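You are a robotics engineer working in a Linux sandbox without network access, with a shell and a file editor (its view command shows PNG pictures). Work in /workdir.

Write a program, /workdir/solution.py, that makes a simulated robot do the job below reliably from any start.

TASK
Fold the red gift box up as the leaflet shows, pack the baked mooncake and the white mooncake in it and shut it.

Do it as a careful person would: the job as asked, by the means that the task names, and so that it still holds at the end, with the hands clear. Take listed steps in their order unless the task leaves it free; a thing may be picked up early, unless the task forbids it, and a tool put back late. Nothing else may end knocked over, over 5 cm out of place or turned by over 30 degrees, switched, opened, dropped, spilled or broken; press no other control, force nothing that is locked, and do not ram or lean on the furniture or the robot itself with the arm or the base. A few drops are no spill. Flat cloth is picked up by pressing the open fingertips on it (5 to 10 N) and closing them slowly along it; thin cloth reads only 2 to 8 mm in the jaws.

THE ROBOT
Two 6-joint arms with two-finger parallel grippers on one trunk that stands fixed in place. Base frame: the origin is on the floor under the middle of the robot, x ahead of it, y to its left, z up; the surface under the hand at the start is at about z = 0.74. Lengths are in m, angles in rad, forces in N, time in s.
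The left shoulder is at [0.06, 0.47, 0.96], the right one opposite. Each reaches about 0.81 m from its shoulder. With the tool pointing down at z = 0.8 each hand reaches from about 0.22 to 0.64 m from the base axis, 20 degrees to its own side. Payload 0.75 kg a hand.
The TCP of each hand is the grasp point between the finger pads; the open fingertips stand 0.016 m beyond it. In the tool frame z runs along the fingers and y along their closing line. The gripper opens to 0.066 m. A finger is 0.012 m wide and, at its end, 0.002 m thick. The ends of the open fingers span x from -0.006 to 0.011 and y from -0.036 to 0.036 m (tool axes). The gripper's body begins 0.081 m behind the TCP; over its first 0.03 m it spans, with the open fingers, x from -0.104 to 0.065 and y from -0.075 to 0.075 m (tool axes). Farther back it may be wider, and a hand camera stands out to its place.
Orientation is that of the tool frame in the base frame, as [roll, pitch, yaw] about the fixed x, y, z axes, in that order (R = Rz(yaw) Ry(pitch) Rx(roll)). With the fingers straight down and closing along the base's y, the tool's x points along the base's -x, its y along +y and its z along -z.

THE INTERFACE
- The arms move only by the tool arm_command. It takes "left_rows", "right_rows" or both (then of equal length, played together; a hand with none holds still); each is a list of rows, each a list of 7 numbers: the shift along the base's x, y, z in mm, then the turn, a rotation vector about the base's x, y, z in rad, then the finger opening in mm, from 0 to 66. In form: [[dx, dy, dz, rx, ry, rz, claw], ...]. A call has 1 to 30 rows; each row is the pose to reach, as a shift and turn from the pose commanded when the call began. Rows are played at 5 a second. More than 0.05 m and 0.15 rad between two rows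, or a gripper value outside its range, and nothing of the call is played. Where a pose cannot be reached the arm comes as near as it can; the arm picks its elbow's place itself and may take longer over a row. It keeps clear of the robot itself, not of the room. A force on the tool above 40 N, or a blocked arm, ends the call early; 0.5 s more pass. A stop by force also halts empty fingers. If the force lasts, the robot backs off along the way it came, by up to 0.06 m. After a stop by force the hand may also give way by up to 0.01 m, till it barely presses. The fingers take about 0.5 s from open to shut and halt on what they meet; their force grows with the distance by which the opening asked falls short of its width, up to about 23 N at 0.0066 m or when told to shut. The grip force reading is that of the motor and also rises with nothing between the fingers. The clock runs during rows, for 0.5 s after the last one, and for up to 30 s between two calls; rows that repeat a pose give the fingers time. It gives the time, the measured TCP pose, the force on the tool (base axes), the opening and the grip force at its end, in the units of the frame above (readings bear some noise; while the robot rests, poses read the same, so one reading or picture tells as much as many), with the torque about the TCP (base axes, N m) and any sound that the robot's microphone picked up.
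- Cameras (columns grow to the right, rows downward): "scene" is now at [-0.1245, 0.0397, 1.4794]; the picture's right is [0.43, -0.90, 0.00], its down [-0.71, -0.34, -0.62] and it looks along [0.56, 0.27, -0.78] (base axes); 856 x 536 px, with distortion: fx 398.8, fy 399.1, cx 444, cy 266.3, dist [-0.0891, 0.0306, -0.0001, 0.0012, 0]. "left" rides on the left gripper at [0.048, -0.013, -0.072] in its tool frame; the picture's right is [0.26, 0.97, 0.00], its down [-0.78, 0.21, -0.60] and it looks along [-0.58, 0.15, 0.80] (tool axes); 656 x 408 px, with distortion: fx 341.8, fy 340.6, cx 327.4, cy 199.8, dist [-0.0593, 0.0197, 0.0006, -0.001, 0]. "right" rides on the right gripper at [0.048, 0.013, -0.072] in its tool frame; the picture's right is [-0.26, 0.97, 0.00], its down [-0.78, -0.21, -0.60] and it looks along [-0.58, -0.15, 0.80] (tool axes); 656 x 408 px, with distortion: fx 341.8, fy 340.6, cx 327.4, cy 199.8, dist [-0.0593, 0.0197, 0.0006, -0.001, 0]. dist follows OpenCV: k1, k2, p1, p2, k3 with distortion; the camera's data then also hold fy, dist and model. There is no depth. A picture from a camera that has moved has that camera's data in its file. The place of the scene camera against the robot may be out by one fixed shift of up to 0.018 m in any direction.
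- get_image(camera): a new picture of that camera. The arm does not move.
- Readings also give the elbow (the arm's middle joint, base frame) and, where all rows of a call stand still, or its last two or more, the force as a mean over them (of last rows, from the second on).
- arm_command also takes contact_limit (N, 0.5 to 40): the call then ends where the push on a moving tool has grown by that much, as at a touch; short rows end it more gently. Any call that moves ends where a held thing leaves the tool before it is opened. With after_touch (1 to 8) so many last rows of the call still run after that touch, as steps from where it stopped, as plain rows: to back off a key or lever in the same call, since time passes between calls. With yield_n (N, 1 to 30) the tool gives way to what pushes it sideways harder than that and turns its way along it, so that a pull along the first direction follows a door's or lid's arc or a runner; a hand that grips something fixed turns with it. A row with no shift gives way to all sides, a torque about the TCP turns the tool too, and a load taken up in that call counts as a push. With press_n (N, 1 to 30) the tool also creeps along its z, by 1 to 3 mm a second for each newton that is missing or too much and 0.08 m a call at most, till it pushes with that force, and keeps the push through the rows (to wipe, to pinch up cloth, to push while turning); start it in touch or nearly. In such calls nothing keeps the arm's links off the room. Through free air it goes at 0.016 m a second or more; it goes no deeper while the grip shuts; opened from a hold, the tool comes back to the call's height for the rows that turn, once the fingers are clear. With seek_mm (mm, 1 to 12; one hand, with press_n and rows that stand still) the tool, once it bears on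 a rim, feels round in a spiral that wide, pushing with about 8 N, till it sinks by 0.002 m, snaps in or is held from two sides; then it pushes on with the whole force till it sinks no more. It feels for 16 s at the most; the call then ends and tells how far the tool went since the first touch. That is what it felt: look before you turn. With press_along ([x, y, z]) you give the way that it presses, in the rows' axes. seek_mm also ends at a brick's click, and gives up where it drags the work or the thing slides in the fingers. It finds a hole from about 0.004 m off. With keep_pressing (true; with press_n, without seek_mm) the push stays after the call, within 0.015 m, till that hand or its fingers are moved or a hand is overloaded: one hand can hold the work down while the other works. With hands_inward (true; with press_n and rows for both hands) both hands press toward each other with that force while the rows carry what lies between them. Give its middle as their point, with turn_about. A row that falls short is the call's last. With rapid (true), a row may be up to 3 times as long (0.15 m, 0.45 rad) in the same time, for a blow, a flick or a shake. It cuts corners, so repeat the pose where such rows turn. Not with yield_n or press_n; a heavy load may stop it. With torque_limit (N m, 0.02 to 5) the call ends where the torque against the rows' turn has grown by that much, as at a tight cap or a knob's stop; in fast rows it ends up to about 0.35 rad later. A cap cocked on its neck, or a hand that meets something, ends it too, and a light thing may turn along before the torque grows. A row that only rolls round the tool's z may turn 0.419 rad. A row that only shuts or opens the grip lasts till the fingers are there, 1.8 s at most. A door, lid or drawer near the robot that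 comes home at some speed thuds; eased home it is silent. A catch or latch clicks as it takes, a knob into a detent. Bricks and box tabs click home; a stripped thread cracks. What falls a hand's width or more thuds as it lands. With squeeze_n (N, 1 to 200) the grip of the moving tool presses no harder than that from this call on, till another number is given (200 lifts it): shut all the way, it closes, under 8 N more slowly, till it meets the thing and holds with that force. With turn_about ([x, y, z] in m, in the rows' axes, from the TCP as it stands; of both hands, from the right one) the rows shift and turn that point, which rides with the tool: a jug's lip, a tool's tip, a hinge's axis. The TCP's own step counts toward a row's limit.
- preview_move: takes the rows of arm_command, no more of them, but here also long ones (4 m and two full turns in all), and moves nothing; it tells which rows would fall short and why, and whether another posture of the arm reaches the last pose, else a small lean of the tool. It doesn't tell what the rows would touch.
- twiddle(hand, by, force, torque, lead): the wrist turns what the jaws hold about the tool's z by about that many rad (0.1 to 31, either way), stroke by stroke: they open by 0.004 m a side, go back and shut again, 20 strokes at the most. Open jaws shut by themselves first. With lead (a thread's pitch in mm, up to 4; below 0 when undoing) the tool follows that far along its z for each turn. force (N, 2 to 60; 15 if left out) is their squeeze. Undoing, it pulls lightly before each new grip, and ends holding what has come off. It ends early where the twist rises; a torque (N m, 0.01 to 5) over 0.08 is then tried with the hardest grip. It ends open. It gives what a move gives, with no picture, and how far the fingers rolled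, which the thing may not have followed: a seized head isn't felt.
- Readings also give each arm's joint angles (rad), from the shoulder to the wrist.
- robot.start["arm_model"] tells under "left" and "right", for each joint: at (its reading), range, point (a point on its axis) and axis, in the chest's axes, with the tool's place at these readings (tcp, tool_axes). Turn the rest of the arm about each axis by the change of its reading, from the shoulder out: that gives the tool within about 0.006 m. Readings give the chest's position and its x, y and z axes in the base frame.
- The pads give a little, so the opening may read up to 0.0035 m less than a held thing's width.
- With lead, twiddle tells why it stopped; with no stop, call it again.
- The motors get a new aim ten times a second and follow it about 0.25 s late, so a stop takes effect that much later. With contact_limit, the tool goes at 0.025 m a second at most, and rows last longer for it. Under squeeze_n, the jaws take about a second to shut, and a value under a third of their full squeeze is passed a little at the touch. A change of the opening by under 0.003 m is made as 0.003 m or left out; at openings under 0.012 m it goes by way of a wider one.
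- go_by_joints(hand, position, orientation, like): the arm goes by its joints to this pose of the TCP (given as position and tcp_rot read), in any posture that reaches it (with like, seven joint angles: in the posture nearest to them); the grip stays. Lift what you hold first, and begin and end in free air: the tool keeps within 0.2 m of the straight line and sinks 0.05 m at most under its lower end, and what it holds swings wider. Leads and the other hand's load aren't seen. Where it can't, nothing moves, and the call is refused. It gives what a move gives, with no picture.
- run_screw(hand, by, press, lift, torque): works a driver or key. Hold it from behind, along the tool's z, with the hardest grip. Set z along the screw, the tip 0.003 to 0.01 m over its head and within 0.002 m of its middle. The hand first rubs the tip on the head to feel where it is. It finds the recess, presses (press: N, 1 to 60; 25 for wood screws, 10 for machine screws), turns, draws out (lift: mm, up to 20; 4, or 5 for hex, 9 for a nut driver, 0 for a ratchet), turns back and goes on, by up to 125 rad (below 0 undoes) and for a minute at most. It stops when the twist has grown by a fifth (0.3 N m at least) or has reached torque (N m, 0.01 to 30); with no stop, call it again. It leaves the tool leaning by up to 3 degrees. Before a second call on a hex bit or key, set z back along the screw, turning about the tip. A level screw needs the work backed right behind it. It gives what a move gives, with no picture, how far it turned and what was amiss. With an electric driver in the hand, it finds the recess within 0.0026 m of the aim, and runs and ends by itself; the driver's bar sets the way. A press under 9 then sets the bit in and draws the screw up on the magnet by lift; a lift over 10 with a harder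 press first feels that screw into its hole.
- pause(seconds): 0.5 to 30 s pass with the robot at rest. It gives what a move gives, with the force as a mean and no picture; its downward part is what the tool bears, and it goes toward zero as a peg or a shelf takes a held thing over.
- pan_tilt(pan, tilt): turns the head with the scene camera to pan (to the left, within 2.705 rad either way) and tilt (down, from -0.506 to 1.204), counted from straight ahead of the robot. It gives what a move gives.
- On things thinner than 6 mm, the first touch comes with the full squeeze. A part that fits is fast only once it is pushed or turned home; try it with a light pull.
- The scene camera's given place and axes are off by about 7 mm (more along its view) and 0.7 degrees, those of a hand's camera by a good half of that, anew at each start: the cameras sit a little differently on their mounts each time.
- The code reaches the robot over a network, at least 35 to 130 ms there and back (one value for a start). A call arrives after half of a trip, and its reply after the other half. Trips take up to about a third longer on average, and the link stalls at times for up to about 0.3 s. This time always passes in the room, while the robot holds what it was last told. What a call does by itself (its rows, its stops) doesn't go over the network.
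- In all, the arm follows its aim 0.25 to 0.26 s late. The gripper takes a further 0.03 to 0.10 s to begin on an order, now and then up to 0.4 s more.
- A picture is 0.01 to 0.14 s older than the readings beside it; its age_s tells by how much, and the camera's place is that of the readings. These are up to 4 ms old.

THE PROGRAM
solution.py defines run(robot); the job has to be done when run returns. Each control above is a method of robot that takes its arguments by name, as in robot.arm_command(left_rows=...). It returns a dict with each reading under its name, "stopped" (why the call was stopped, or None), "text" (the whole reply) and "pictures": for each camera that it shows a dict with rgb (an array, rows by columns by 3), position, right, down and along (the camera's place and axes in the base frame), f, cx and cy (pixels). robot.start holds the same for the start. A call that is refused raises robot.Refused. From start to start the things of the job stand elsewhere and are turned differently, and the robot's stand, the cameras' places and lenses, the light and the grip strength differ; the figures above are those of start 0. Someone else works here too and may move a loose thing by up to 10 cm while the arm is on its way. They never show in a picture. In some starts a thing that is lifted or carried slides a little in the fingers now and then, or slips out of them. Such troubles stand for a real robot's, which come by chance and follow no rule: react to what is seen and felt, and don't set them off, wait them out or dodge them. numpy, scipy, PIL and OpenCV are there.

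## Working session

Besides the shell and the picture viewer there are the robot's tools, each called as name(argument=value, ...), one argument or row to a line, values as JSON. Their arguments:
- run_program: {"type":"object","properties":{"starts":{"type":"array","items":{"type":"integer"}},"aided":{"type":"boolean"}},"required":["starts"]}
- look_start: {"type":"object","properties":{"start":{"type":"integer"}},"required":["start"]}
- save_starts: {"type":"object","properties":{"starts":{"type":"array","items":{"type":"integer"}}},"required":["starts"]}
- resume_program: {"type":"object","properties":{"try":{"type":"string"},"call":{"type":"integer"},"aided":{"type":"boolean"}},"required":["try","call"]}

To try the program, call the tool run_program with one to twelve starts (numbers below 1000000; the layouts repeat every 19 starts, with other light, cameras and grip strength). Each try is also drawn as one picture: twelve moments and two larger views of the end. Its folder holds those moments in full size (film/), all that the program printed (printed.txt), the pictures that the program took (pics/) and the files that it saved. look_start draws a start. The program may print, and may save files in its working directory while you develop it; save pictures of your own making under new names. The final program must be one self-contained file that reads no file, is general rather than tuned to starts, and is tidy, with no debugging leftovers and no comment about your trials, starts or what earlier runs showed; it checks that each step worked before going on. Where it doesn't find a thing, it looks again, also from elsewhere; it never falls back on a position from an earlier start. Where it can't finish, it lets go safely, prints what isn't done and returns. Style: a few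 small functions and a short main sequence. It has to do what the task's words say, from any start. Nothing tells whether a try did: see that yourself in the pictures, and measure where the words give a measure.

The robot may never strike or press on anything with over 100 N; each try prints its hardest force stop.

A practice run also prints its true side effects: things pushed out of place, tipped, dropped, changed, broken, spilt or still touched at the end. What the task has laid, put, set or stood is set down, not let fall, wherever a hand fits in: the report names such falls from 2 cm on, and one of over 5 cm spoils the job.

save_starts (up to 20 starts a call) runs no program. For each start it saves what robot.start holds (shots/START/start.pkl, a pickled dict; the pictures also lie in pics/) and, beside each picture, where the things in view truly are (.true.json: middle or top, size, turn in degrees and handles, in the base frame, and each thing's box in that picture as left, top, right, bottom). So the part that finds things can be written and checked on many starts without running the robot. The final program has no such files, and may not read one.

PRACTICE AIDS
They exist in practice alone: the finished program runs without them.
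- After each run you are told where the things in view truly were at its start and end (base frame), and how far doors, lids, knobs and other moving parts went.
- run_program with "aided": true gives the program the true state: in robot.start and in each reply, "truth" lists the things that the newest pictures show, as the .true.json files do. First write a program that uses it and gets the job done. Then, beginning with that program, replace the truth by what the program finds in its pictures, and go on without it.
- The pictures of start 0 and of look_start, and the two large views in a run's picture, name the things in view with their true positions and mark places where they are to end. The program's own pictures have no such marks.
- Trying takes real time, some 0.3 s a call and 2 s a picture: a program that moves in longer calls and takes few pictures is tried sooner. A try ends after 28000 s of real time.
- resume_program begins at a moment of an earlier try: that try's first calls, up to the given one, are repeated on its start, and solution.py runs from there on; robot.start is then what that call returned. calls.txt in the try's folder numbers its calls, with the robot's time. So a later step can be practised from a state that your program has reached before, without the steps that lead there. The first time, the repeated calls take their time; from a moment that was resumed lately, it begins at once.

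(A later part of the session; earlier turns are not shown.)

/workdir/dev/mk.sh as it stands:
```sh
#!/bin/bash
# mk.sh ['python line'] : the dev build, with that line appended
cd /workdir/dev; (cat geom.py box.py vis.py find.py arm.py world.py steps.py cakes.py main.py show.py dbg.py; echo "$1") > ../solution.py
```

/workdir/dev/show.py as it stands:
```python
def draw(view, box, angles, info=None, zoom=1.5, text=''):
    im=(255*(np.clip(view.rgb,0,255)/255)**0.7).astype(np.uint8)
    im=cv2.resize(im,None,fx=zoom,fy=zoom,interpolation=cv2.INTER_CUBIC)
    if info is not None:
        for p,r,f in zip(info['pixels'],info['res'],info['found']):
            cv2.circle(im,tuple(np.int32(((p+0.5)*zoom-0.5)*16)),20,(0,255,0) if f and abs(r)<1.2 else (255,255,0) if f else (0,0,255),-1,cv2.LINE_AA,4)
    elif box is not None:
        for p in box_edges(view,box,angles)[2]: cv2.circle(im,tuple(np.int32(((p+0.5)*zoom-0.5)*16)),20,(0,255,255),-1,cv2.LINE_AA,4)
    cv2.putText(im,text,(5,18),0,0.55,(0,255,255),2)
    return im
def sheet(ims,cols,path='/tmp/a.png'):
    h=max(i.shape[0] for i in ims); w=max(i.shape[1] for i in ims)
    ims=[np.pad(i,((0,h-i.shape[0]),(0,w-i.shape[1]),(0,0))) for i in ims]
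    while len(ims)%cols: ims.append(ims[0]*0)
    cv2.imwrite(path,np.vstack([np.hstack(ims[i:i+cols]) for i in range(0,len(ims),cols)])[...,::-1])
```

```bash
cd /workdir; cat dev/main.py dev/world.py dev/dbg.py
```

```text
# ---------------------------------------------------------------- the job
def get_bearings(world):
    """Find the box and the cakes, learn the arms' errors from the blank, and find the table's edge."""
    world.survey(world.calibrate)
    world.calibrate(world.right)
    for x in (280, 320, 245):
        world.travel(world.right, frame(lean(0, 0, 180), (x, -200, 940)), 66)
        view = world.right.view()
        DEBUGPIC(view)  #D
        if edge := table_front(view):
            world.edge = edge
            return
    raise Trouble("cannot make out the table's edge")


def lay_out(world):
    clear_table(world)
    slide(world, TWO_HANDS_Y)
    for arm in world.arms[::-1]:
        world.calibrate(arm)


def let_go(world):
    """Take both hands off whatever they touch, and up."""
    for arm in world.arms:
        arm.halted()
        arm.laden, arm.gap = False, arm.opening
        with suppress(Trouble, world.robot.Refused):
            arm.go(gap=min(arm.opening + 8, 66) if arm.opening > 1.5 else 0, squeeze_n=200)
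        with suppress(Trouble, world.robot.Refused):
            arm.go(raised(arm.aim, max(TABLE + 170 - arm.aim[2, 3], 0)), pace=12)


def recover(world):
    """After a mishap: find everything anew, and measure the hinges that may have moved."""
    for arm in world.arms:
        arm.anchor(arm.aim)
    world.survey(lambda arm: world.inspect(arm, *world.handled or ['bottom']))
    clear_table(world)


def attempt(world, step, *names):
    for world.mishaps in range(len(OTHER_PLACES)):
        try:
            if world.mishaps and step is not get_bearings:
                recover(world)
            return step(world, *names)
        except (Trouble, world.robot.Refused) as trouble:
            print('TROUBLE',step.__name__,names,trouble,'|',tstr(world.left.reply))  #D
            let_go(world)
            reason = str(trouble)
    raise Trouble(reason)


STEPS = [(get_bearings,), (lay_out,), (lift_edge, 'top'), (crease, 'side+'), (crease, 'side-'),
         (fold_ear, 'fear+'), (fold_ear, 'bear+'), (fold_ear, 'fear-'), (fold_ear, 'bear-'), (crease, 'front'), (lock_front,),
         (lift_edge, 'wing+'), (lift_edge, 'wing-'), (lift_edge, 'flap'), (crease, 'wing+'), (crease, 'wing-'), (crease, 'flap'),
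         (raise_back,), (pack_cake, 'baked'), (pack_cake, 'white'), (shut_lid,)]


def run(robot):
    world = World(robot)
    world, first = BEGIN(world)  #D
    for arm in world.arms:
        if first: continue  #D
        arm.anchor(REST[arm.side])
    for i, (step, *names) in enumerate(STEPS):
        if i < first: continue  #D
        if not MARK(world, i): break  #D
        try:
            attempt(world, step, *names)
        except Trouble as trouble:
            print(f'Not done ({trouble}):', ', '.join(' '.join([step.__name__, *names]) for step, *names in STEPS[i:]))
            return
    for arm in world.arms:
        world.park(arm)

# ---------------------------------------------------------------- what is known
CAKES, CAKE_RADIUS, CAKE_HEIGHT = ('baked', 'white'), 27.5, 31.0
PLATFORM = (182, 872)                      # the robot's own platform lies nearer and lower than this


class World:
    """The arms and the box, with one joint estimate of the arms' errors and the box's place."""
    ARM_SPREAD = np.r_[np.radians([0.8, 0.8, 0.8, 2.5, 3, 4]), 7, 7, 7, np.radians([0.4, 0.4, 0.4])]
    JITTER = np.r_[[0.45] * 3, [0.002] * 3]

    def __init__(self, robot):
        self.robot = robot
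        self.arms = self.left, self.right = Arm(robot, 'left'), Arm(robot, 'right')
        self.state = np.zeros(27)
        self.left.error, self.right.error, self.place = self.state[:12], self.state[12:24], self.state[24:]
        self.spread = np.diag(np.r_[self.ARM_SPREAD, self.ARM_SPREAD, 0, 0, 0] ** 2)
        self.angles = {name: 0.0 for name in PANELS}
        self.doubt = {}                    # of the hinges that have been bent, in degrees
        self.locked = False                # whether the front wall is
        self.handled = []                  # the hinges that a hand has been at since they were last measured
        self.cakes, self.packed = {}, {}   # the cakes on the table; those in the box, in its frame
        self.edge = 250.0                  # how far ahead the table begins
        self.scene_shift = np.zeros(3)     # the error of the scene camera's place
        self.astray = False                # whether the last picture showed the box out of its place
        self.mishaps = 0                   # in the step at hand; after them, other ways are tried
        self.dice = np.random.default_rng(0)

    def other(self, arm):
        return self.right if arm is self.left else self.left

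    def clicks(self):
        return self.left.clicks + self.right.clicks

    def box(self, place=None):
        x, y, yaw = self.place if place is None else place
        return frame(spin(Z, yaw), (x, y, TABLE))

    @contextmanager
    def supposing(self, place):
        here, self.place[:] = self.place.copy(), place
        try:
            yield
        finally:
            self.place[:] = here

    def panel(self, name, changed=()):
        return self.box() @ fold({**self.angles, **dict(changed)})[name]

    def hinge(self, name, changed=()):
        """A frame on this hinge: x leads away from it in the parent's plane, z is the parent's inward normal."""
        parent, point, away, _ = PANELS[name]
        return self.panel(parent, changed) @ frame(np.array([(*away, 0), np.cross(Z, (*away, 0)), Z]).T, (*point, CARD / 2))

    def loosen(self, shift, turn):
        """The box may have moved by about so many mm and degrees."""
        self.spread[24:, 24:] += np.diag([shift, shift, np.radians(turn)]) ** 2

    def expect(self, name, angle, doubt):
        self.angles[name] = angle
        self.doubt = {n: d for n, d in {**self.doubt, name: doubt}.items() if d}

    def look(self, arm, *unsure):
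        """Update the estimate from this hand's picture, seeking the unsure hinges anew; the first one must show."""
        view, part = arm.view(), slice(0, 12) if arm is self.left else slice(12, 24)
        for cake in self.packed.values() if self.angles['lid'] < 70 else ():
            view.mask(apply(self.box(), cake + CAKE * (1.15, 1.15, 1)))

        def seen(state):
            return arm.mount @ inv(arm.pose(state[part])) @ self.box(state[24:])

        box, G = seen(self.state), np.zeros((6, 27))
        for i in range(27):
            change = seen(self.state + 1e-4 * np.eye(27)[i]) @ inv(box)
            G[:, i] = np.r_[apply(change, PIVOT) - PIVOT, rotvec(change[:3, :3])] / 1e-4
        spread = G @ self.spread @ G.T + np.diag(self.JITTER ** 2)
        fit = find_edges(view, box, spread, self.angles, self.doubt, unsure)
        self.misfit = misfit(view, *((fit.box, fit.angles) if fit else (box, self.angles)))  #D
        self.astray = misfit(view, box, self.angles) > 0.04
        DEBUG(self, arm, view, box, fit, spread, unsure)  #D
        if not (fit and fit.count > 40 and fit.share - 4 * misfit(view, fit.box, fit.angles) > 0.5 and arm.mount_seen):
            return False
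        vague = [n for n in unsure if sum(fit.support[m] for m in family([n])) < 12 or fit.doubt[n] > 2.5]
        if unsure and unsure[0] in vague:
            return False
        if np.linalg.norm(fit.step[:3]) > 10 and fit.step @ inv(spread) @ fit.step > 40:
            print('   surprise',fit.step[:3])  #D
            self.loosen(25, 5)
            spread = G @ self.spread @ G.T + np.diag(self.JITTER ** 2)
        gain = self.spread @ G.T @ inv(spread)
        self.state += gain @ fit.step
        self.spread -= gain @ (spread - fit.spread) @ gain.T
        self.angles.update({name: angle for name, angle in fit.angles.items() if name not in vague})
        self.doubt.update({name: max(doubt, 1.5) for name, doubt in fit.doubt.items() if name not in vague})
        self.handled = self.handled * (not unsure)
        return True

    def check(self, arm):
        """A last look before a hand comes down on the box."""
        if not self.look(arm) and self.astray:
            raise Trouble('the box is not where it was')

    def viewpoints(self, arm, names):
        """Poses of this hand from which these panels show their angles well, the best first."""
        target = np.mean([apply(self.panel(n), (*np.mean(PANELS[n][3], 0), 0)) for n in names], 0)
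        other, near = hull(self.other(arm).aim, self.other(arm).gap, 10), 160 + min(6 * np.sqrt(self.spread[24, 24]), 130)
        obstacles, views = np.vstack([self.obstacles(), other]), []
        for distance in near + np.array([0, 50, 120, 200, 290]):
            turns = [lean(bearing(SHOULDER[arm.side] - target), tilt, heading) for tilt in (5, 30) for heading in range(0, 360, 30)]
            aside = apply(inv(arm.mount), np.array([0, -0.15, 1]) * distance)
            if len(views) < 14:
                views += self.rank([Move(arm, [(frame(R, target - R @ aside), 66)], distance / 500) for R in turns], obstacles)
        for view in views:
            T = view.path[0][0]
            box = arm.mount @ inv(T) @ self.box()
            hands = apply(arm.mount @ inv(T), np.vstack([hull(T, 66), other]))
            panels, points, pixels, normals = box_edges(arm.lens, box, self.angles, masked=False)
            clear = cKDTree(arm.lens.pixels(hands[hands[:, 2] > 15])).query(pixels)[0] > 20
            worth = [min(clear[~np.isin(panels, family(set(names) - {'bottom'}))].sum(), 150) / 3]
            for name in set(names) - {'bottom'}:
                turned = apply(box, carry(fold({**self.angles, name: self.angles[name] + 1}), panels, points))
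                worth.append(np.minimum(abs(((arm.lens.pixels(turned) - pixels) * normals).sum(1)), 1.5)[clear].sum())
            view.penalty += view.cost / 2 + sum(apart(arm.aim, T)) / 600 + sum(20 / (value + 1) for value in worth)
        return [view.path[0][0] for view in sorted(views, key=lambda view: view.penalty)]

    def tour(self, arm, names, count, step=35):
        """Take the hand to so many viewpoints, one after the other, that differ by this many degrees."""
        visited = []
        for T in self.viewpoints(arm, names or ['bottom']):
            if len(visited) < count and all(apart(T, A)[1] > step for A in visited):
                visited.append(T)
                self.travel(arm, T, 66)
                yield T

    def inspect(self, arm, *names):
        """Find the box's place and measure these hinges, from several places if need be."""
        if not names and self.look(arm):
            return
        for _ in self.tour(arm, names, 4):
            if self.look(arm, *[name for name in names if name != 'bottom']):
                return
            self.loosen(6, 3)
        raise Trouble(f"cannot make out the box's {' and '.join(names) or 'place'}")

    def calibrate(self, arm):
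        """Look at the box from many sides, which shows the errors of this arm."""
        self.park(self.other(arm))
        self.inspect(arm, 'bottom')
        seen = [self.look(arm) for _ in self.tour(arm, (), 5, 45)]
        print('calib',arm.side,seen,np.degrees(arm.error[:6]),arm.error[6:9],self.place[:2],'%.1f'%np.degrees(self.place[2]),tstr(arm.reply))  #D
        if not all(seen[-1:]) or sum(seen) < len(seen) / 2:
            raise Trouble(f'the {arm.side} hand does not see the box')

    def scenes(self):
        """Pictures of the scene camera with both hands out of the way; the head turns for each further one."""
        for arm in self.arms:
            self.park(arm)
        for pan in (None, -0.1, 0.8, 0.4):
            if pan is not None:
                self.robot.pan_tilt(pan=pan, tilt=0.9)
            view = View(self.robot.get_image(camera='scene')['pictures']['scene'])
            view.pose[:3, 3] += self.scene_shift
            yield view

    def survey(self, measure):
        """Find the box and the loose cakes anew with the scene camera; then measure the box with the nearer hand."""
        found, cakes = (0,), {name: None for name in CAKES if name not in self.packed}
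        turns = np.arange(-180, 180, 4) if max(self.angles.values()) < 25 else np.arange(-44, 45, 4)
        for view in self.scenes():
            found = max(found, search_box(view, self.angles, wrapped(self.place[2] + np.radians(turns))))
            cakes = {name: search_cake(view, name == 'baked', Arm.MIDDLE * (1, 0, 1), 450) if cake is None else cake
                     for name, cake in cakes.items()}
            if found[0] > 0.7 and all(cake is not None for cake in cakes.values()):
                break
        self.cakes = {name: cake for name, cake in cakes.items() if cake is not None}
        print('survey',np.array(found),cakes)  #D
        if found[0] < 0.35:
            raise Trouble('cannot find the box')
        self.place[:] = found[1:]
        self.loosen(18, 4)
        rough = self.box()[:3, 3]
        measure(self.left if self.place[1] > 0 else self.right)
        shift = self.box()[:3, 3] - rough
        if np.linalg.norm(shift) < 70:
            self.scene_shift += shift
            self.cakes = {name: cake + shift for name, cake in self.cakes.items()}

    def card(self, changed=()):
        """Points all over the card, in the box's frame, and the panel of each."""
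        names = np.array(list(PANELS))[CHART[SURFACE[:, 1] + 250, SURFACE[:, 0] + 250]]
        return names, carry(fold({**self.angles, **dict(changed)}), names, SURFACE + Z * CARD / 2)

    def obstacles(self, spare=(), changed=()):
        """Points on the cakes and on the raised panels, except the spared ones."""
        names, card = self.card(changed)
        return np.vstack([apply(self.box(), card[(card[:, 2] > 8) & ~np.isin(names, spare)]), np.zeros((1, 3))]
                         + [cake + CAKE for cake in self.cakes.values()]
                         + [apply(self.box(), cake + CAKE) for cake in self.packed.values()])

    def cost(self, arm, poses, obstacles):
        """How awkward these (pose, opening) pairs are for the arm; from 1 on they cannot be used."""
        costs = [strain(arm.side, pose[0]) for pose in poses]
        if max(costs) >= 1:
            return max(costs) + 10
        for T, gap, *_ in poses:
            x, y, z = (points := hull(T, gap)).T
            room = min(obstacles.query(points, distance_upper_bound=20)[0].min(), z[:len(BODY)].min() - TABLE,
                       np.maximum(x - PLATFORM[0], z - PLATFORM[1]).min() + 4, self.beyond(points).min())
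            costs.append(max(16 - room, 0) / 12)
        return max(costs) + 0.1 * np.mean(costs) - 0.1

    def beyond(self, points):
        """How far these points keep from what stands around the free part of the table."""
        x, y, z = np.moveaxis(points, -1, 0)
        return np.minimum(np.max([self.edge + 310 + np.minimum(0.5 * (z - TABLE), 70) - x, y - 120, z - 1020], 0),
                          np.max([self.edge + 170 - x, 430 - y, z - 1020], 0))

    def rank(self, options, obstacles):
        """The usable ones of these moves, the least awkward first."""
        tree = cKDTree(obstacles)
        moves = [SimpleNamespace(**{**vars(move), 'cost': self.cost(move.arm, sample(move.path), tree)}) for move in options]
        for move in moves:
            move.penalty += 0.12 * max(self.mishaps - 1, 0) * self.dice.random()
        return sorted((move for move in moves if move.cost < 1), key=lambda move: move.cost + move.penalty)

    def travel(self, arm, T, gap=None, spare=()):
        """Take the hand there by a way that keeps clear of everything."""
        gap, other = arm.gap if gap is None else gap, self.other(arm)
        obstacles = cKDTree(np.vstack([self.obstacles(spare), hull(other.aim, other.gap, 6)]))

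        def lifted(A, height):
            return frame(p=Z * max(TABLE + height - A[2, 3], 0)) @ A

        def awkward(way):
            poses = [(between(arm.side, A, B, share), max(gap, arm.gap)) for A, B in zip([arm.aim] + way, way)
                     for share in np.linspace(0, 1, 3 + int(apart(A, B)[0] / 20 + apart(A, B)[1] / 10))[1:-1]]
            return self.cost(arm, poses, obstacles)

        ways = [[T]] + [[lifted(arm.aim, height), *via, lifted(T, height), T]
                        for via in ([], [REST[arm.side]]) for height in (90, 130, 180, 250)]
        enough = max(0.6, self.cost(arm, [(arm.aim, arm.gap), (T, gap)], obstacles) + 0.05)
        way = next((way for way in ways if awkward(way) < enough), None) or min(ways, key=awkward)
        arm.follow([(A, gap) for A in way], 40)

    def park(self, arm):
        if apart(arm.aim, REST[arm.side])[0] > 20:
            self.travel(arm, REST[arm.side])


def sample(path):
    return path[::len(path) // 6 + 1] + path[-1:] * (len(path) > 5)


SURFACE = np.array([(x, y, 0) for x in range(-132, 133, 6) for y in range(-160, 240, 6) if CHART[y + 250, x + 250] >= 0])
CAKE = np.array([(r * np.cos(a), r * np.sin(a), z) for a in np.arange(0, 6.28, 0.3)
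                 for r, z in ((CAKE_RADIUS, 8), (CAKE_RADIUS, 19), (CAKE_RADIUS, CAKE_HEIGHT), (13, CAKE_HEIGHT))])
REST = {'left': frame(lean(0, 0, 60), (290, 370, 930)), 'right': frame(lean(0, 0, 120), (290, -270, 930))}
import pickle,time
np.set_printoptions(precision=1,suppress=True,linewidth=200)
NAMES={'front wall':'front','wall top':'top','inner wall':'inner','back wall':'back','lid':'lid','lid flap':'flap'}
for a_,b_ in (('right','+'),('left','-')):
    NAMES.update({a_+' side':'side'+b_,a_+' front ear':'fear'+b_,a_+' back ear':'bear'+b_,a_+' lid wing':'wing'+b_})
def truth(o):
    t={x['name'].replace('red gift box','').strip():x for x in o.get('truth') or []}
    return {NAMES[k]:v['now'] for k,v in t.items() if 'now' in v and k in NAMES}, t.get('')
def astr(a): return ' '.join(f'{k}={v:.0f}' for k,v in sorted(a.items()) if abs(v)>1.5 and not (a.get('top',0)>80 and a.get('inner',0)>84 and k[:3] in ('fro','top','inn','sid','fea','bea','win') and -7<v-90<(11 if k[0]=='w' else 7)))
def tstr(o):
    a,b=truth(o)
    return astr(a)+(f" box {np.array(b['centre'])*1000} {b['yaw']:.0f} t{b['tilt']}" if b else '')
NPIC=[0]; SKIM=[]
def DEBUG(w,arm,view,box,fit,spread=None,unsure=()):
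    NPIC[0]+=1
    pickle.dump((view.picture,box,spread,dict(w.angles),dict(w.doubt),unsure,truth(arm.reply)[0]),open(f'look{NPIC[0]:03d}.pkl','wb'))
    if fit is None: print('look',NPIC[0],'none mis %.2f'%w.misfit); return
    if fit.share<0.75 or w.misfit>0.04: print('look',NPIC[0],arm.side[0],'n',fit.count,'share %.2f mis %.2f'%(fit.share,w.misfit),'step',fit.step[:3],np.degrees(fit.step[3:]),astr(fit.angles))
    cv2.imwrite(f'look{NPIC[0]:03d}.jpg',draw(view,fit.box,fit.angles,fit.info,1,str(NPIC[0]))[...,::-1])
def tip(side,gap): return np.array([3.7,side*gap/2,16.3])
def rep(w,arm,tag='',s=1):
    B=inv(w.box()); T=B@arm.pose(); A=B@arm.aim
    print(tag,arm.side[0],'tip',apply(T,tip(s,arm.opening)),'err',T[:3,3]-A[:3,3],'gap %.0f'%arm.opening,'F',np.array(arm.reply[arm.side+'_wrist_force']),'|',tstr(arm.reply))
def save(w,name='w.pkl'):
    pickle.dump(({k:v for k,v in w.__dict__.items() if k not in('robot','left','right','place','arms','lens')},[{k:v for k,v in a.__dict__.items() if k not in('robot','reply','error','lens')} for a in (w.left,w.right)]),open(name,'wb'))
def load(robot,path):
    w=World(robot); d,arms=pickle.load(open(path,'rb')); d.pop('spare',0); w.state[:]=d.pop('state'); w.__dict__.update(d)
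    for a,d in zip((w.left,w.right),arms): a.__dict__.update(d)
    w.locked=w.locked or FIRST>10
    return w
def start_from_truth(robot):
    w=World(robot); b=truth(robot.start)[1]
    w.place[:]=b['centre'][0]*1000,b['centre'][1]*1000,np.radians(b['yaw']); w.loosen(3,1)
    return w
def NOTE(what,*moves):
    t='  plan '+what
    for m in moves:
        R=m.path[0][0][:3,:3]
        t+=' | %s cost %.2f tilt %.0f az %.0f cam %.0f'%(m.arm.side[0],m.cost,np.degrees(np.arccos(-R[2,2])),np.degrees(np.arctan2(-R[1,2],-R[0,2])),np.degrees(np.arctan2(R[1,0],R[0,0])))
    print(t)
EDGES=[230,320,185,250,305,185,250,300,290,250,265,245,285,300,270,300,305,255,295]
def SOUND(arm):
    t=[l for l in arm.reply['text'].split('\n') if any(k in l.lower() for k in ('sound','click','heard','microphone'))]
    if t: print('SOUND',t,[k for k in arm.reply if 'sound' in k or 'hear' in k])
    return t
def DEBUGPIC(view):
    NPIC[0]+=1
    pickle.dump((view.picture,view.pose),open(f'pic{NPIC[0]:03d}.pkl','wb'))
def fine(o,names=('front','top','inner','fear+','fear-','side+','side-')):
    a=truth(o)[0]; s=' '.join(f'{k}={a[k]:.1f}' for k in names if k in a)
    if all(k in a for k in ('front','top','inner')): s+=' tab %s'%apply(fold(a)['inner'],(45,-161.8,CARD/2))[1:].round(2).tolist()
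    return s
def CAKE_TRUTH(o,name):
    return next((np.array(x['centre'])*1000 for x in o.get('truth') or [] if x['name']==name+' mooncake'),None)
FIRST,LAST,STATE=0,99,None
def BEGIN(w):
    return (load(w.robot,STATE),FIRST) if STATE else (w,0)
def MARK(w,i):
    save(w,f'w{i}.pkl'); t=w.robot.pause(seconds=0.5+i/100)['time_s']
    print('==',i,STEPS[i][0].__name__,*STEPS[i][1:],'t=%.0f'%t,'cpu %.0f'%time.process_time(),'wall %.0f'%(time.time()-T0))
    return i<=LAST
T0=time.time()
_run=run
def run(robot):
    if STATE: robot.start['pictures']={s:robot.get_image(camera=s)['pictures'][s] for s in ('left','right')}
    _run(robot)
```

View /workdir/runs/088_start0/film.png

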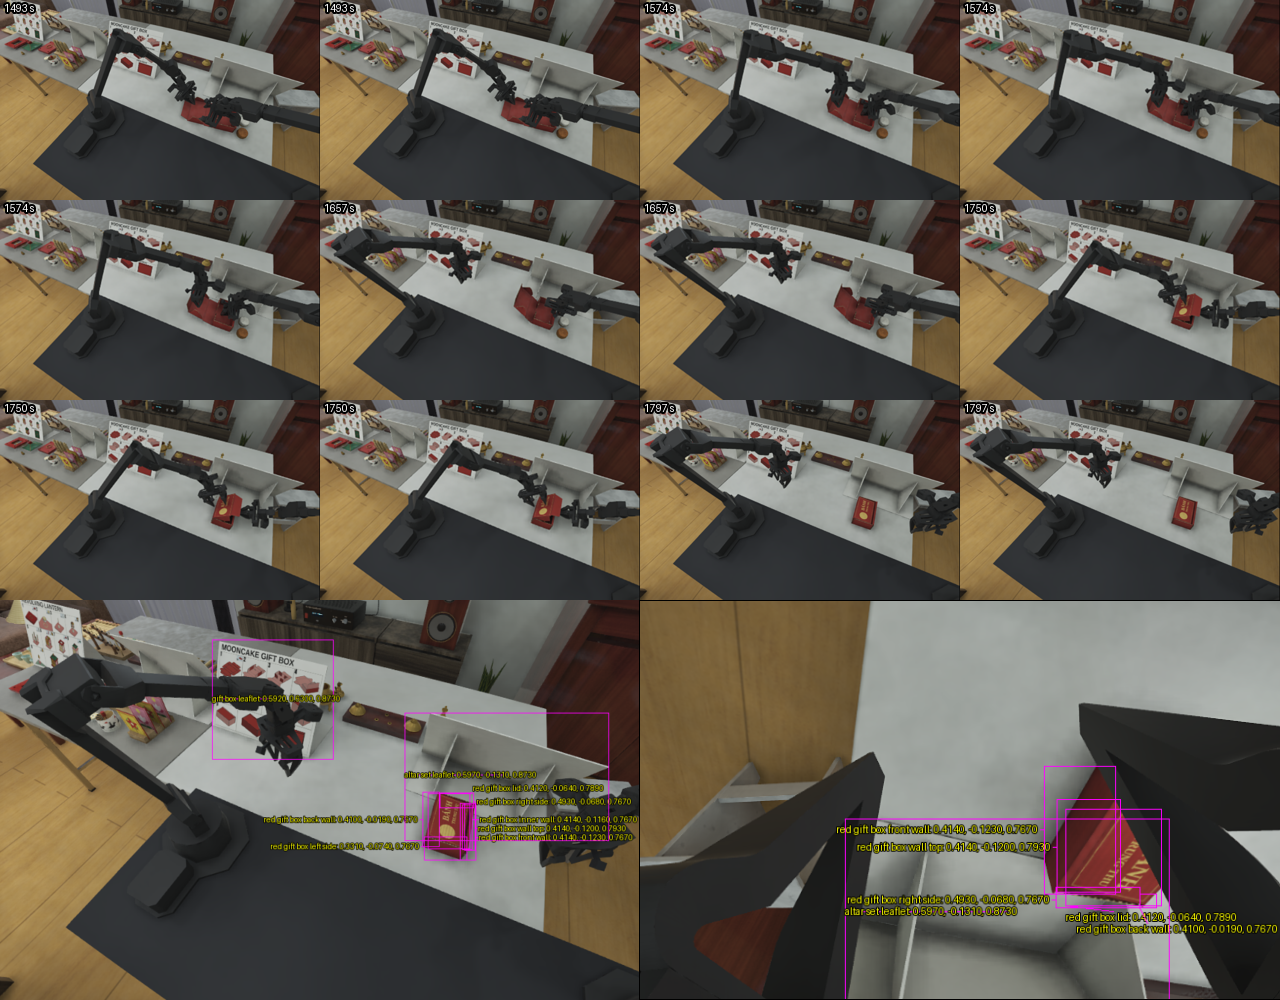

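```bash
cd /workdir; cut -c1-220 runs/088_start0/printed.txt | head -80; cat dev/cakes.py
```

```text
== 16 crease flap t=1498 cpu 1 wall 4
look 1 r n 121 share 0.70 mis 0.01 step [ 0.4  0.2 -0. ] [ 0.   0.2 -0.1] flap=14
   haul r cost 0.07 grip 9.0 to [396. -70.] miss [0. 1.] yaw 1  box [400. -71. 741.] 1 t0
  plan  | l cost 0.20 tilt 27 az 41 cam 174 | r cost 0.67 tilt 40 az -94 cam 86
   before flap=14 | flap=14 box [400. -70. 742.] 1 t0
 end l tip [-37.1 194.4  37.2] err [2.9 0.3 3.4] gap 27 F [-3.6  6.7  2.1] | flap=91 box [400. -70. 742.] 0 t0
 end l tip [-37.1 194.4  37.2] err [2.9 0.3 3.4] gap 27 F [-3.6  6.7  2.1] | flap=91 box [400. -70. 742.] 0 t0
[-0.  -7.6 -0.7]
look 5 l n 271 share 0.75 mis 0.00 step [-4.5  0.9  0.6] [-0.   0.3 -0.4] flap=52
flap seen flap=52 | flap=51 box [399. -73. 742.] 1 t0
== 17 raise_back t=1553 cpu 7 wall 55
  plan  | l cost 0.13 tilt 17 az 63 cam 93 | r cost 0.34 tilt 15 az -79 cam 101
look 6 r n 99 share 0.62 mis 0.01 step [ 0.8 -0.3 -0.3] [ 0.  0. -0.] flap=52
   lifted 3.2 back=42 flap=51 box [399. -73. 741.] 1 t0
look 7 r n 191 share 0.68 mis 0.01 step [ 1.8  1.  -0.4] [ 0.1 -0.1  0.2] back=13 flap=52 lid=2
back seen back=13 flap=52 lid=2 | back=14 flap=51 box [398. -75. 741.] 1 t0
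  plan  | l cost 0.27 tilt 47 az 90 cam 90 | r cost 0.32 tilt 58 az -90 cam 90
look 8 r n 257 share 0.74 mis 0.01 step [-0.5  0.7 -0.7] [0. 0. 0.] back=12 flap=52 lid=2
 4 l tip [  1.7 177.5  59.4] err [ 1.4  1.2 -0.5] gap 0 F [-0.3  1.2 -4.9] | flap=51 lid=3 box [398. -75. 743.] 1 t2
 in l tip [  2.   47.6 140.7] err [1.6 3.  3.1] gap 0 F [-5.4  7.3 -0.1] | back=80 flap=51 lid=10 box [398. -77. 748.] 1 t8
look 9 r n 394 share 0.73 mis 0.01 step [-5.1  6.2 -0.1] [ 0.1  0.1 -0.1] back=37 flap=50
back seen back=37 flap=50 | back=36 flap=51 box [395. -83. 741.] 1 t0
== 18 pack_cake baked t=1641 cpu 19 wall 138
look 10 r n 113 share 0.74 mis 0.00 step [0.3 1.1 0.6] [-0.1  0.1  0. ] back=37 flap=50
   haul r cost 0.04 grip 9.0 to [405. -70.] miss [1. 1.] yaw 0 back=36 box [410. -70. 741.] 0 t0
  plan cake (np.float64(140.4318495345737), 0) | r cost 0.58 tilt 0 az -180 cam -130
cake True 0.80 0.00
   cake baked [13] [ 360.8 -180.7  740. ] seen [ 324.6 -184.9  740. ] true [ 330. -186.  755.]
  plan cake (np.float64(140.4318495345737), 0) | r cost 0.57 tilt 0 az -180 cam -130
cake True 0.96 0.00
   cake baked [14] [ 324.6 -184.9  740. ] seen [ 323.6 -184.7  740. ] true [ 330. -186.  755.]
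cake True 0.96 0.00
   close [15] [-0.8 -0.4  0. ]
   grip 51.2 2.8 height 64.95475686895031
   grip 51.2 3.3 true [380. -68. 767.]
cake True 0.77 0.00
   cake baked [17] [374.6 -68.1 742.9] seen [374.9 -67.8 742.9] true [381. -68. 758.]
   packed [-30.6   2.    2.9] back=36 box [410. -70. 741.] 0 t0
== 19 pack_cake white t=1692 cpu 22 wall 183
look 18 r n 204 share 0.73 mis 0.01 step [-0.   0.3  0.1] [-0. -0.  0.] back=36 flap=50
  plan cake (np.float64(40.398951869360005), 0) | r cost 0.81 tilt 0 az -180 cam 130
cake False 0.91 0.52
   cake white [19] [ 437.9 -178.2  740. ] seen [ 398.8 -180.8  740. ] true [ 405. -184.  755.]
  plan cake (np.float64(40.398951869360005), 0) | r cost 0.81 tilt 0 az -180 cam 130
cake False 0.89 0.44
   cake white [20] [ 398.8 -180.8  740. ] seen [ 398.9 -180.2  740. ] true [ 405. -184.  755.]
cake False 0.86 0.00
   close [21] [-1.4 -0.8  0. ]
   grip 52.1 2.9 height 64.95475686895031
   grip 52.1 2.6 true [443. -71. 768.]
cake False 0.96 0.35
   cake white [23] [436.7 -67.6 742.9] seen [437.6 -71.6 742.9] true [442. -72. 758.]
   packed [31.8 -2.4  2.9] back=36 box [410. -70. 741.] 0 t0
== 20 shut_lid t=1726 cpu 24 wall 215
  plan  | l cost 0.34 tilt 41 az 90 cam -180 | r cost 0.29 tilt 58 az -90 cam 90
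look 24 r n 192 share 0.63 mis 0.01 step [-0.2  0.2 -0.1] [-0.   0.1  0. ] back=35 flap=50
 4 l tip [ -0.6 177.9  67.4] err [-0.5  0.5 -2.1] gap 66 F [ 0.9  1.  -3.8] | back=56 flap=51 lid=2 box [411. -70. 741.] 1 t0
 in l tip [ 2.3 57.  39.1] err [ 2.1  3.2 -2.2] gap 66 F [-3.9  5.7  2.9] | back=91 flap=51 lid=55 box [411. -70. 741.] 1 t0
 insist [ 0.  -2.5 -6. ] l tip [ 2.3 57.  39.1] err [ 2.1  3.2 -2.2] gap 66 F [-3.9  5.7  2.9] | back=91 flap=51 lid=55 box [411. -70. 741.] 1 t0
 147 80 3 r tip [  0.4 -45.4  87.2] err [ 0.4 -0.8  1.1] gap 0 F [-5.4 -4.3  4.4] | back=90 flap=73 lid=59 box [411. -70. 741.] 1 t0
       l err [ 0.5  2.6 -3.2] 6.0
 147 118 6 r tip [  2.2 -36.5  78.4] err [ 2.1 -5.   0.3] gap 0 F [-5.6 -9.1  3.9] | back=85 flap=87 lid=67 box [412. -69. 741.] 1 t0
       l err [ 0.5  2.5 -3.6] 6.0
 147 118 9 r tip [  4.  -35.2  77.8] err [ 3.9 -3.8 -0.3] gap 0 F [-4.8 -8.6  3.8] | back=84 flap=90 lid=67 box [413. -69. 741.] 1 t0
       l err [ 1.2  3.  -3.3] 6.0
 147 118 12 r tip [  3.7 -35.   77.9] err [ 3.7 -3.6 -0.2] gap 0 F [-4.9 -8.7  2.1] | back=84 flap=90 lid=67 box [413. -69. 741.] 1 t0
       l err [ 1.5  2.8 -3.3] 6.0
 147 118 15 r tip [  4.8 -34.4  77.8] err [ 4.6 -3.  -0.3] gap 0 F [-1.6 -8.6  0.7] | back=84 flap=93 lid=67 box [413. -69. 741.] 2 t0
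       l err [ 2.   2.6 -3.1] 6.0
 147 118 18 r tip [  5.8 -32.7  80.8] err [ 5.5 -1.4  2.5] gap 0 F [-1.5 -7.   1.9] | back=84 flap=97 lid=67 box [414. -70. 741.] 2 t0
       l err [ 1.7  2.1 -3. ] 6.0
 147 118 19 r tip [  6.3 -32.7  80.6] err [ 6.  -1.4  2.3] gap 0 F [-0.3 -8.6  1. ] | back=84 flap=98 lid=67 box [414. -70. 741.] 2 t0
       l err [ 1.7  1.9 -3. ] 6.0
 161 110 19 r tip [  5.  -39.3  62.2] err [ 4.8 -0.2  4.7] gap 0 F [-0.6 -5.9  3.4] | back=86 flap=96 lid=78 box [414. -70. 741.] 2 t0
       l err [ 2.3  0.7 -2. ] 6.0
 161 70 0 r tip [  0.9 -53.2  62.9] err [ 0.9 -0.2 -1.3] gap 0 F [ 4.   2.8 -5.2] | back=86 flap=96 lid=78 box [412. -72. 741.] 2 t0
       l err [-0.3 -0.  -2.2] 6.0
 alone l tip [-0.4 54.2 39.8] err [-0.3 -0.  -2.2] gap 66 F [-4.3  5.5  3.7] | back=86 flap=96 lid=78 box [412. -72. 741.] 2 t0
 down l tip [-0.  55.8 39.6] err [ 0.   1.1 -2.5] gap 66 F [-5.4 10.1  1.8] | back=88 flap=84 lid=96 box [412. -72. 741.] 2 t0
look 25 r n 243 share 0.70 mis 0.04 step [-2.5 -0.8 -0.5] [-0.   0.7 -0.9] back=90 flap=84 lid=94


# ---------------------------------------------------------------- the cakes
GRIP_HEIGHT, ASIDE_Y = 17, -180            # where the fingertips take a cake; where cakes wait, out of the way


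def grip(centre, heading, tilt):
    R = rot(rot(Z, heading) @ X, tilt) @ lean(0, 0, heading)
    return frame(R, centre + Z * GRIP_HEIGHT - R @ TIP)


def cake_views(world, arm, T, around):
    """Poses from which to look at a cake: first from behind this gripping pose, then from straight above."""
    yield raised(T, 15) @ frame(p=(25, 0, -50))
    turns = [lean(0, 0, heading) @ rot(Y, tilt) for heading in range(0, 360, 30) for tilt in (15, 30)]
    aside = apply(inv(arm.mount), (0, -30, 210))
    moves = [Move(arm, [(frame(R, around - R @ aside), 66)], (R @ inv(arm.mount)[:3, 2])[2]) for R in turns]
    for move in world.rank(moves, world.obstacles())[:6:2]:
        yield move.path[0][0]


def look_at_cake(world, arm, name, T, around):
    for pose in cake_views(world, arm, T, around):
        world.travel(arm, pose, 66)
        view = arm.view()
        DEBUGPIC(view)  #D
        cake = search_cake(view, name == 'baked', around, 120)
        print('   cake',name,NPIC,around,'seen',cake,'true',CAKE_TRUTH(arm.reply,name))  #D
        if cake is not None:
            return cake
    raise Trouble(f'the {name} cake is not where it should be')


def reach_for_cake(world, name, goals, hows, spare, room):
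    """Choose how to carry a cake to one of these places, and bring the open fingers to just over it."""
    for _ in range(6):
        cake = world.cakes.pop(name)
        obstacles, world.cakes[name] = world.obstacles(spare), cake
        moves = [Move(arm, [(grip(cake, *how), 66), (raised(grip(goal, *how), 2), room - 1)],
                      penalty + abs(how[1]) / 100 + max(-how[1], 0) / 100, how=how, goal=goal)
                 for arm, (goal, penalty), how in product(world.arms, goals, hows)]
        move = best(world, moves, obstacles, f'carry the {name} cake')
        arm = move.arm
        NOTE('cake %s'%(move.how,), move)  #D
        world.park(world.other(arm))
        world.cakes[name] = seen = look_at_cake(world, arm, name, move.path[0][0], cake)
        if np.linalg.norm(seen - cake) > 12:
            continue
        world.travel(arm, raised(grip(seen, *move.how), 45), 66)
        arm.go(raised(arm.aim, -23), pace=12)
        arm.settle()
        view = arm.view()
        DEBUGPIC(view)  #D
        close = search_cake(view, name == 'baked', seen, 20, 0.5)
        print('   close',NPIC,None if close is None else close-seen)  #D
        if close is not None and np.linalg.norm(close - seen) < 8:
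            world.cakes[name] = close
            return move
        arm.rise(40)
    raise Trouble(f'the {name} cake does not show under the fingers')


def carry_cake(world, name, goals, hows, spare, room):
    """Take a cake with a light grip and set it down at one of these places, opening by so much; gives where it stands."""
    if name not in world.cakes:
        raise Trouble(f'cannot find the {name} cake')
    move = reach_for_cake(world, name, goals, hows, spare, room)
    arm, cake = move.arm, world.cakes.pop(name)
    start, end, obstacles = grip(cake, *move.how), grip(move.goal, *move.how), world.obstacles()
    near = np.linalg.norm(np.linspace(cake, move.goal, 30)[:, None, :2] - obstacles[:, :2], axis=2).min(0) < 42
    height = min(obstacles[near, 2].max(initial=TABLE) - TABLE, 55) + 12
    arm.follow([(raised(start, 18),), (start,)], 8)
    arm.follow([(start, 0)], 40, squeeze_n=4)
    arm.follow([(start, 0)] * 5, 40)
    print('   grip %.1f'%arm.opening,arm.reply[arm.side+'_gripper_force'],'height',height)  #D
    if not 45 < arm.opening < 58:
        raise Trouble(f'the {name} cake is not in the fingers')
    arm.laden = True
    arm.go(raised(start, height), pace=12)
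    arm.go(raised(end, height + TABLE - move.goal[2]), pace=15)
    arm.go(raised(end, 9), pace=12)
    arm.settle()
    DEBUGPIC(arm.view())  #D
    print('   grip %.1f'%arm.opening,arm.reply[arm.side+'_gripper_force'],'true',CAKE_TRUTH(arm.reply,name))  #D
    arm.go(end, pace=4)
    arm.laden = False
    arm.follow([(end, room)] * 4, 40, squeeze_n=200)
    arm.rise(55)
    return look_at_cake(world, arm, name, end, move.goal)


def clear_table(world):
    """Stand the cakes aside, so that the blank can be moved about; a far one is handed on from arm to arm."""
    hows = list(product(range(0, 360, 20), (0, 15, -15, 30, -30)))
    for name in sorted(set(CAKES) - set(world.packed), key=lambda name: world.cakes.get(name, Y)[1]) * 2:
        if world.cakes.get(name, Y)[1] > ASIDE_Y + 15:
            others = np.array([cake for other, cake in world.cakes.items() if other != name] + [(0, 0, 0)])
            card = apply(world.box(), world.card()[1])
            goals = [np.array([world.edge + x, y, TABLE]) for y in (ASIDE_Y, -20) for x in range(55, 246, 19)]
            goals = [(goal, abs(goal[0] - 390) / 800 + (goal[1] > ASIDE_Y)) for goal in goals
                     if np.linalg.norm((card - goal)[:, :2], axis=1).min() > 55 and np.linalg.norm(others - goal, axis=1).min() > 100]
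            world.cakes[name] = carry_cake(world, name, goals, hows, (), 62)


def pack_cake(world, name):
    slide(world, LID_Y)
    world.inspect(world.right)
    sides = [-np.sign(cake[0]) for cake in world.packed.values()] or (1, -1)
    hows = list(product(np.degrees(world.place[2]) + np.array([40, -40, 140, -140]), (0, 8, -8)))
    cake = carry_cake(world, name, [(apply(world.box(), (31 * s, 1.7, CARD)), 0) for s in sides], hows,
                      set(PANELS) - set(family(['lid'])), 59)
    x, y, _ = inside = apply(inv(world.box()), cake)
    print('   packed',inside,tstr(world.right.reply))  #D
    if abs(abs(x) - 35) > 15 or abs(y) > 20:
        world.cakes[name] = cake
        raise Trouble(f'the {name} cake is not in its place')
    world.packed[name] = inside
```

```bash
cd /workdir; cp -r dev /tmp/dev_088; dev/mk.sh ''
```

```text
(no output)
```

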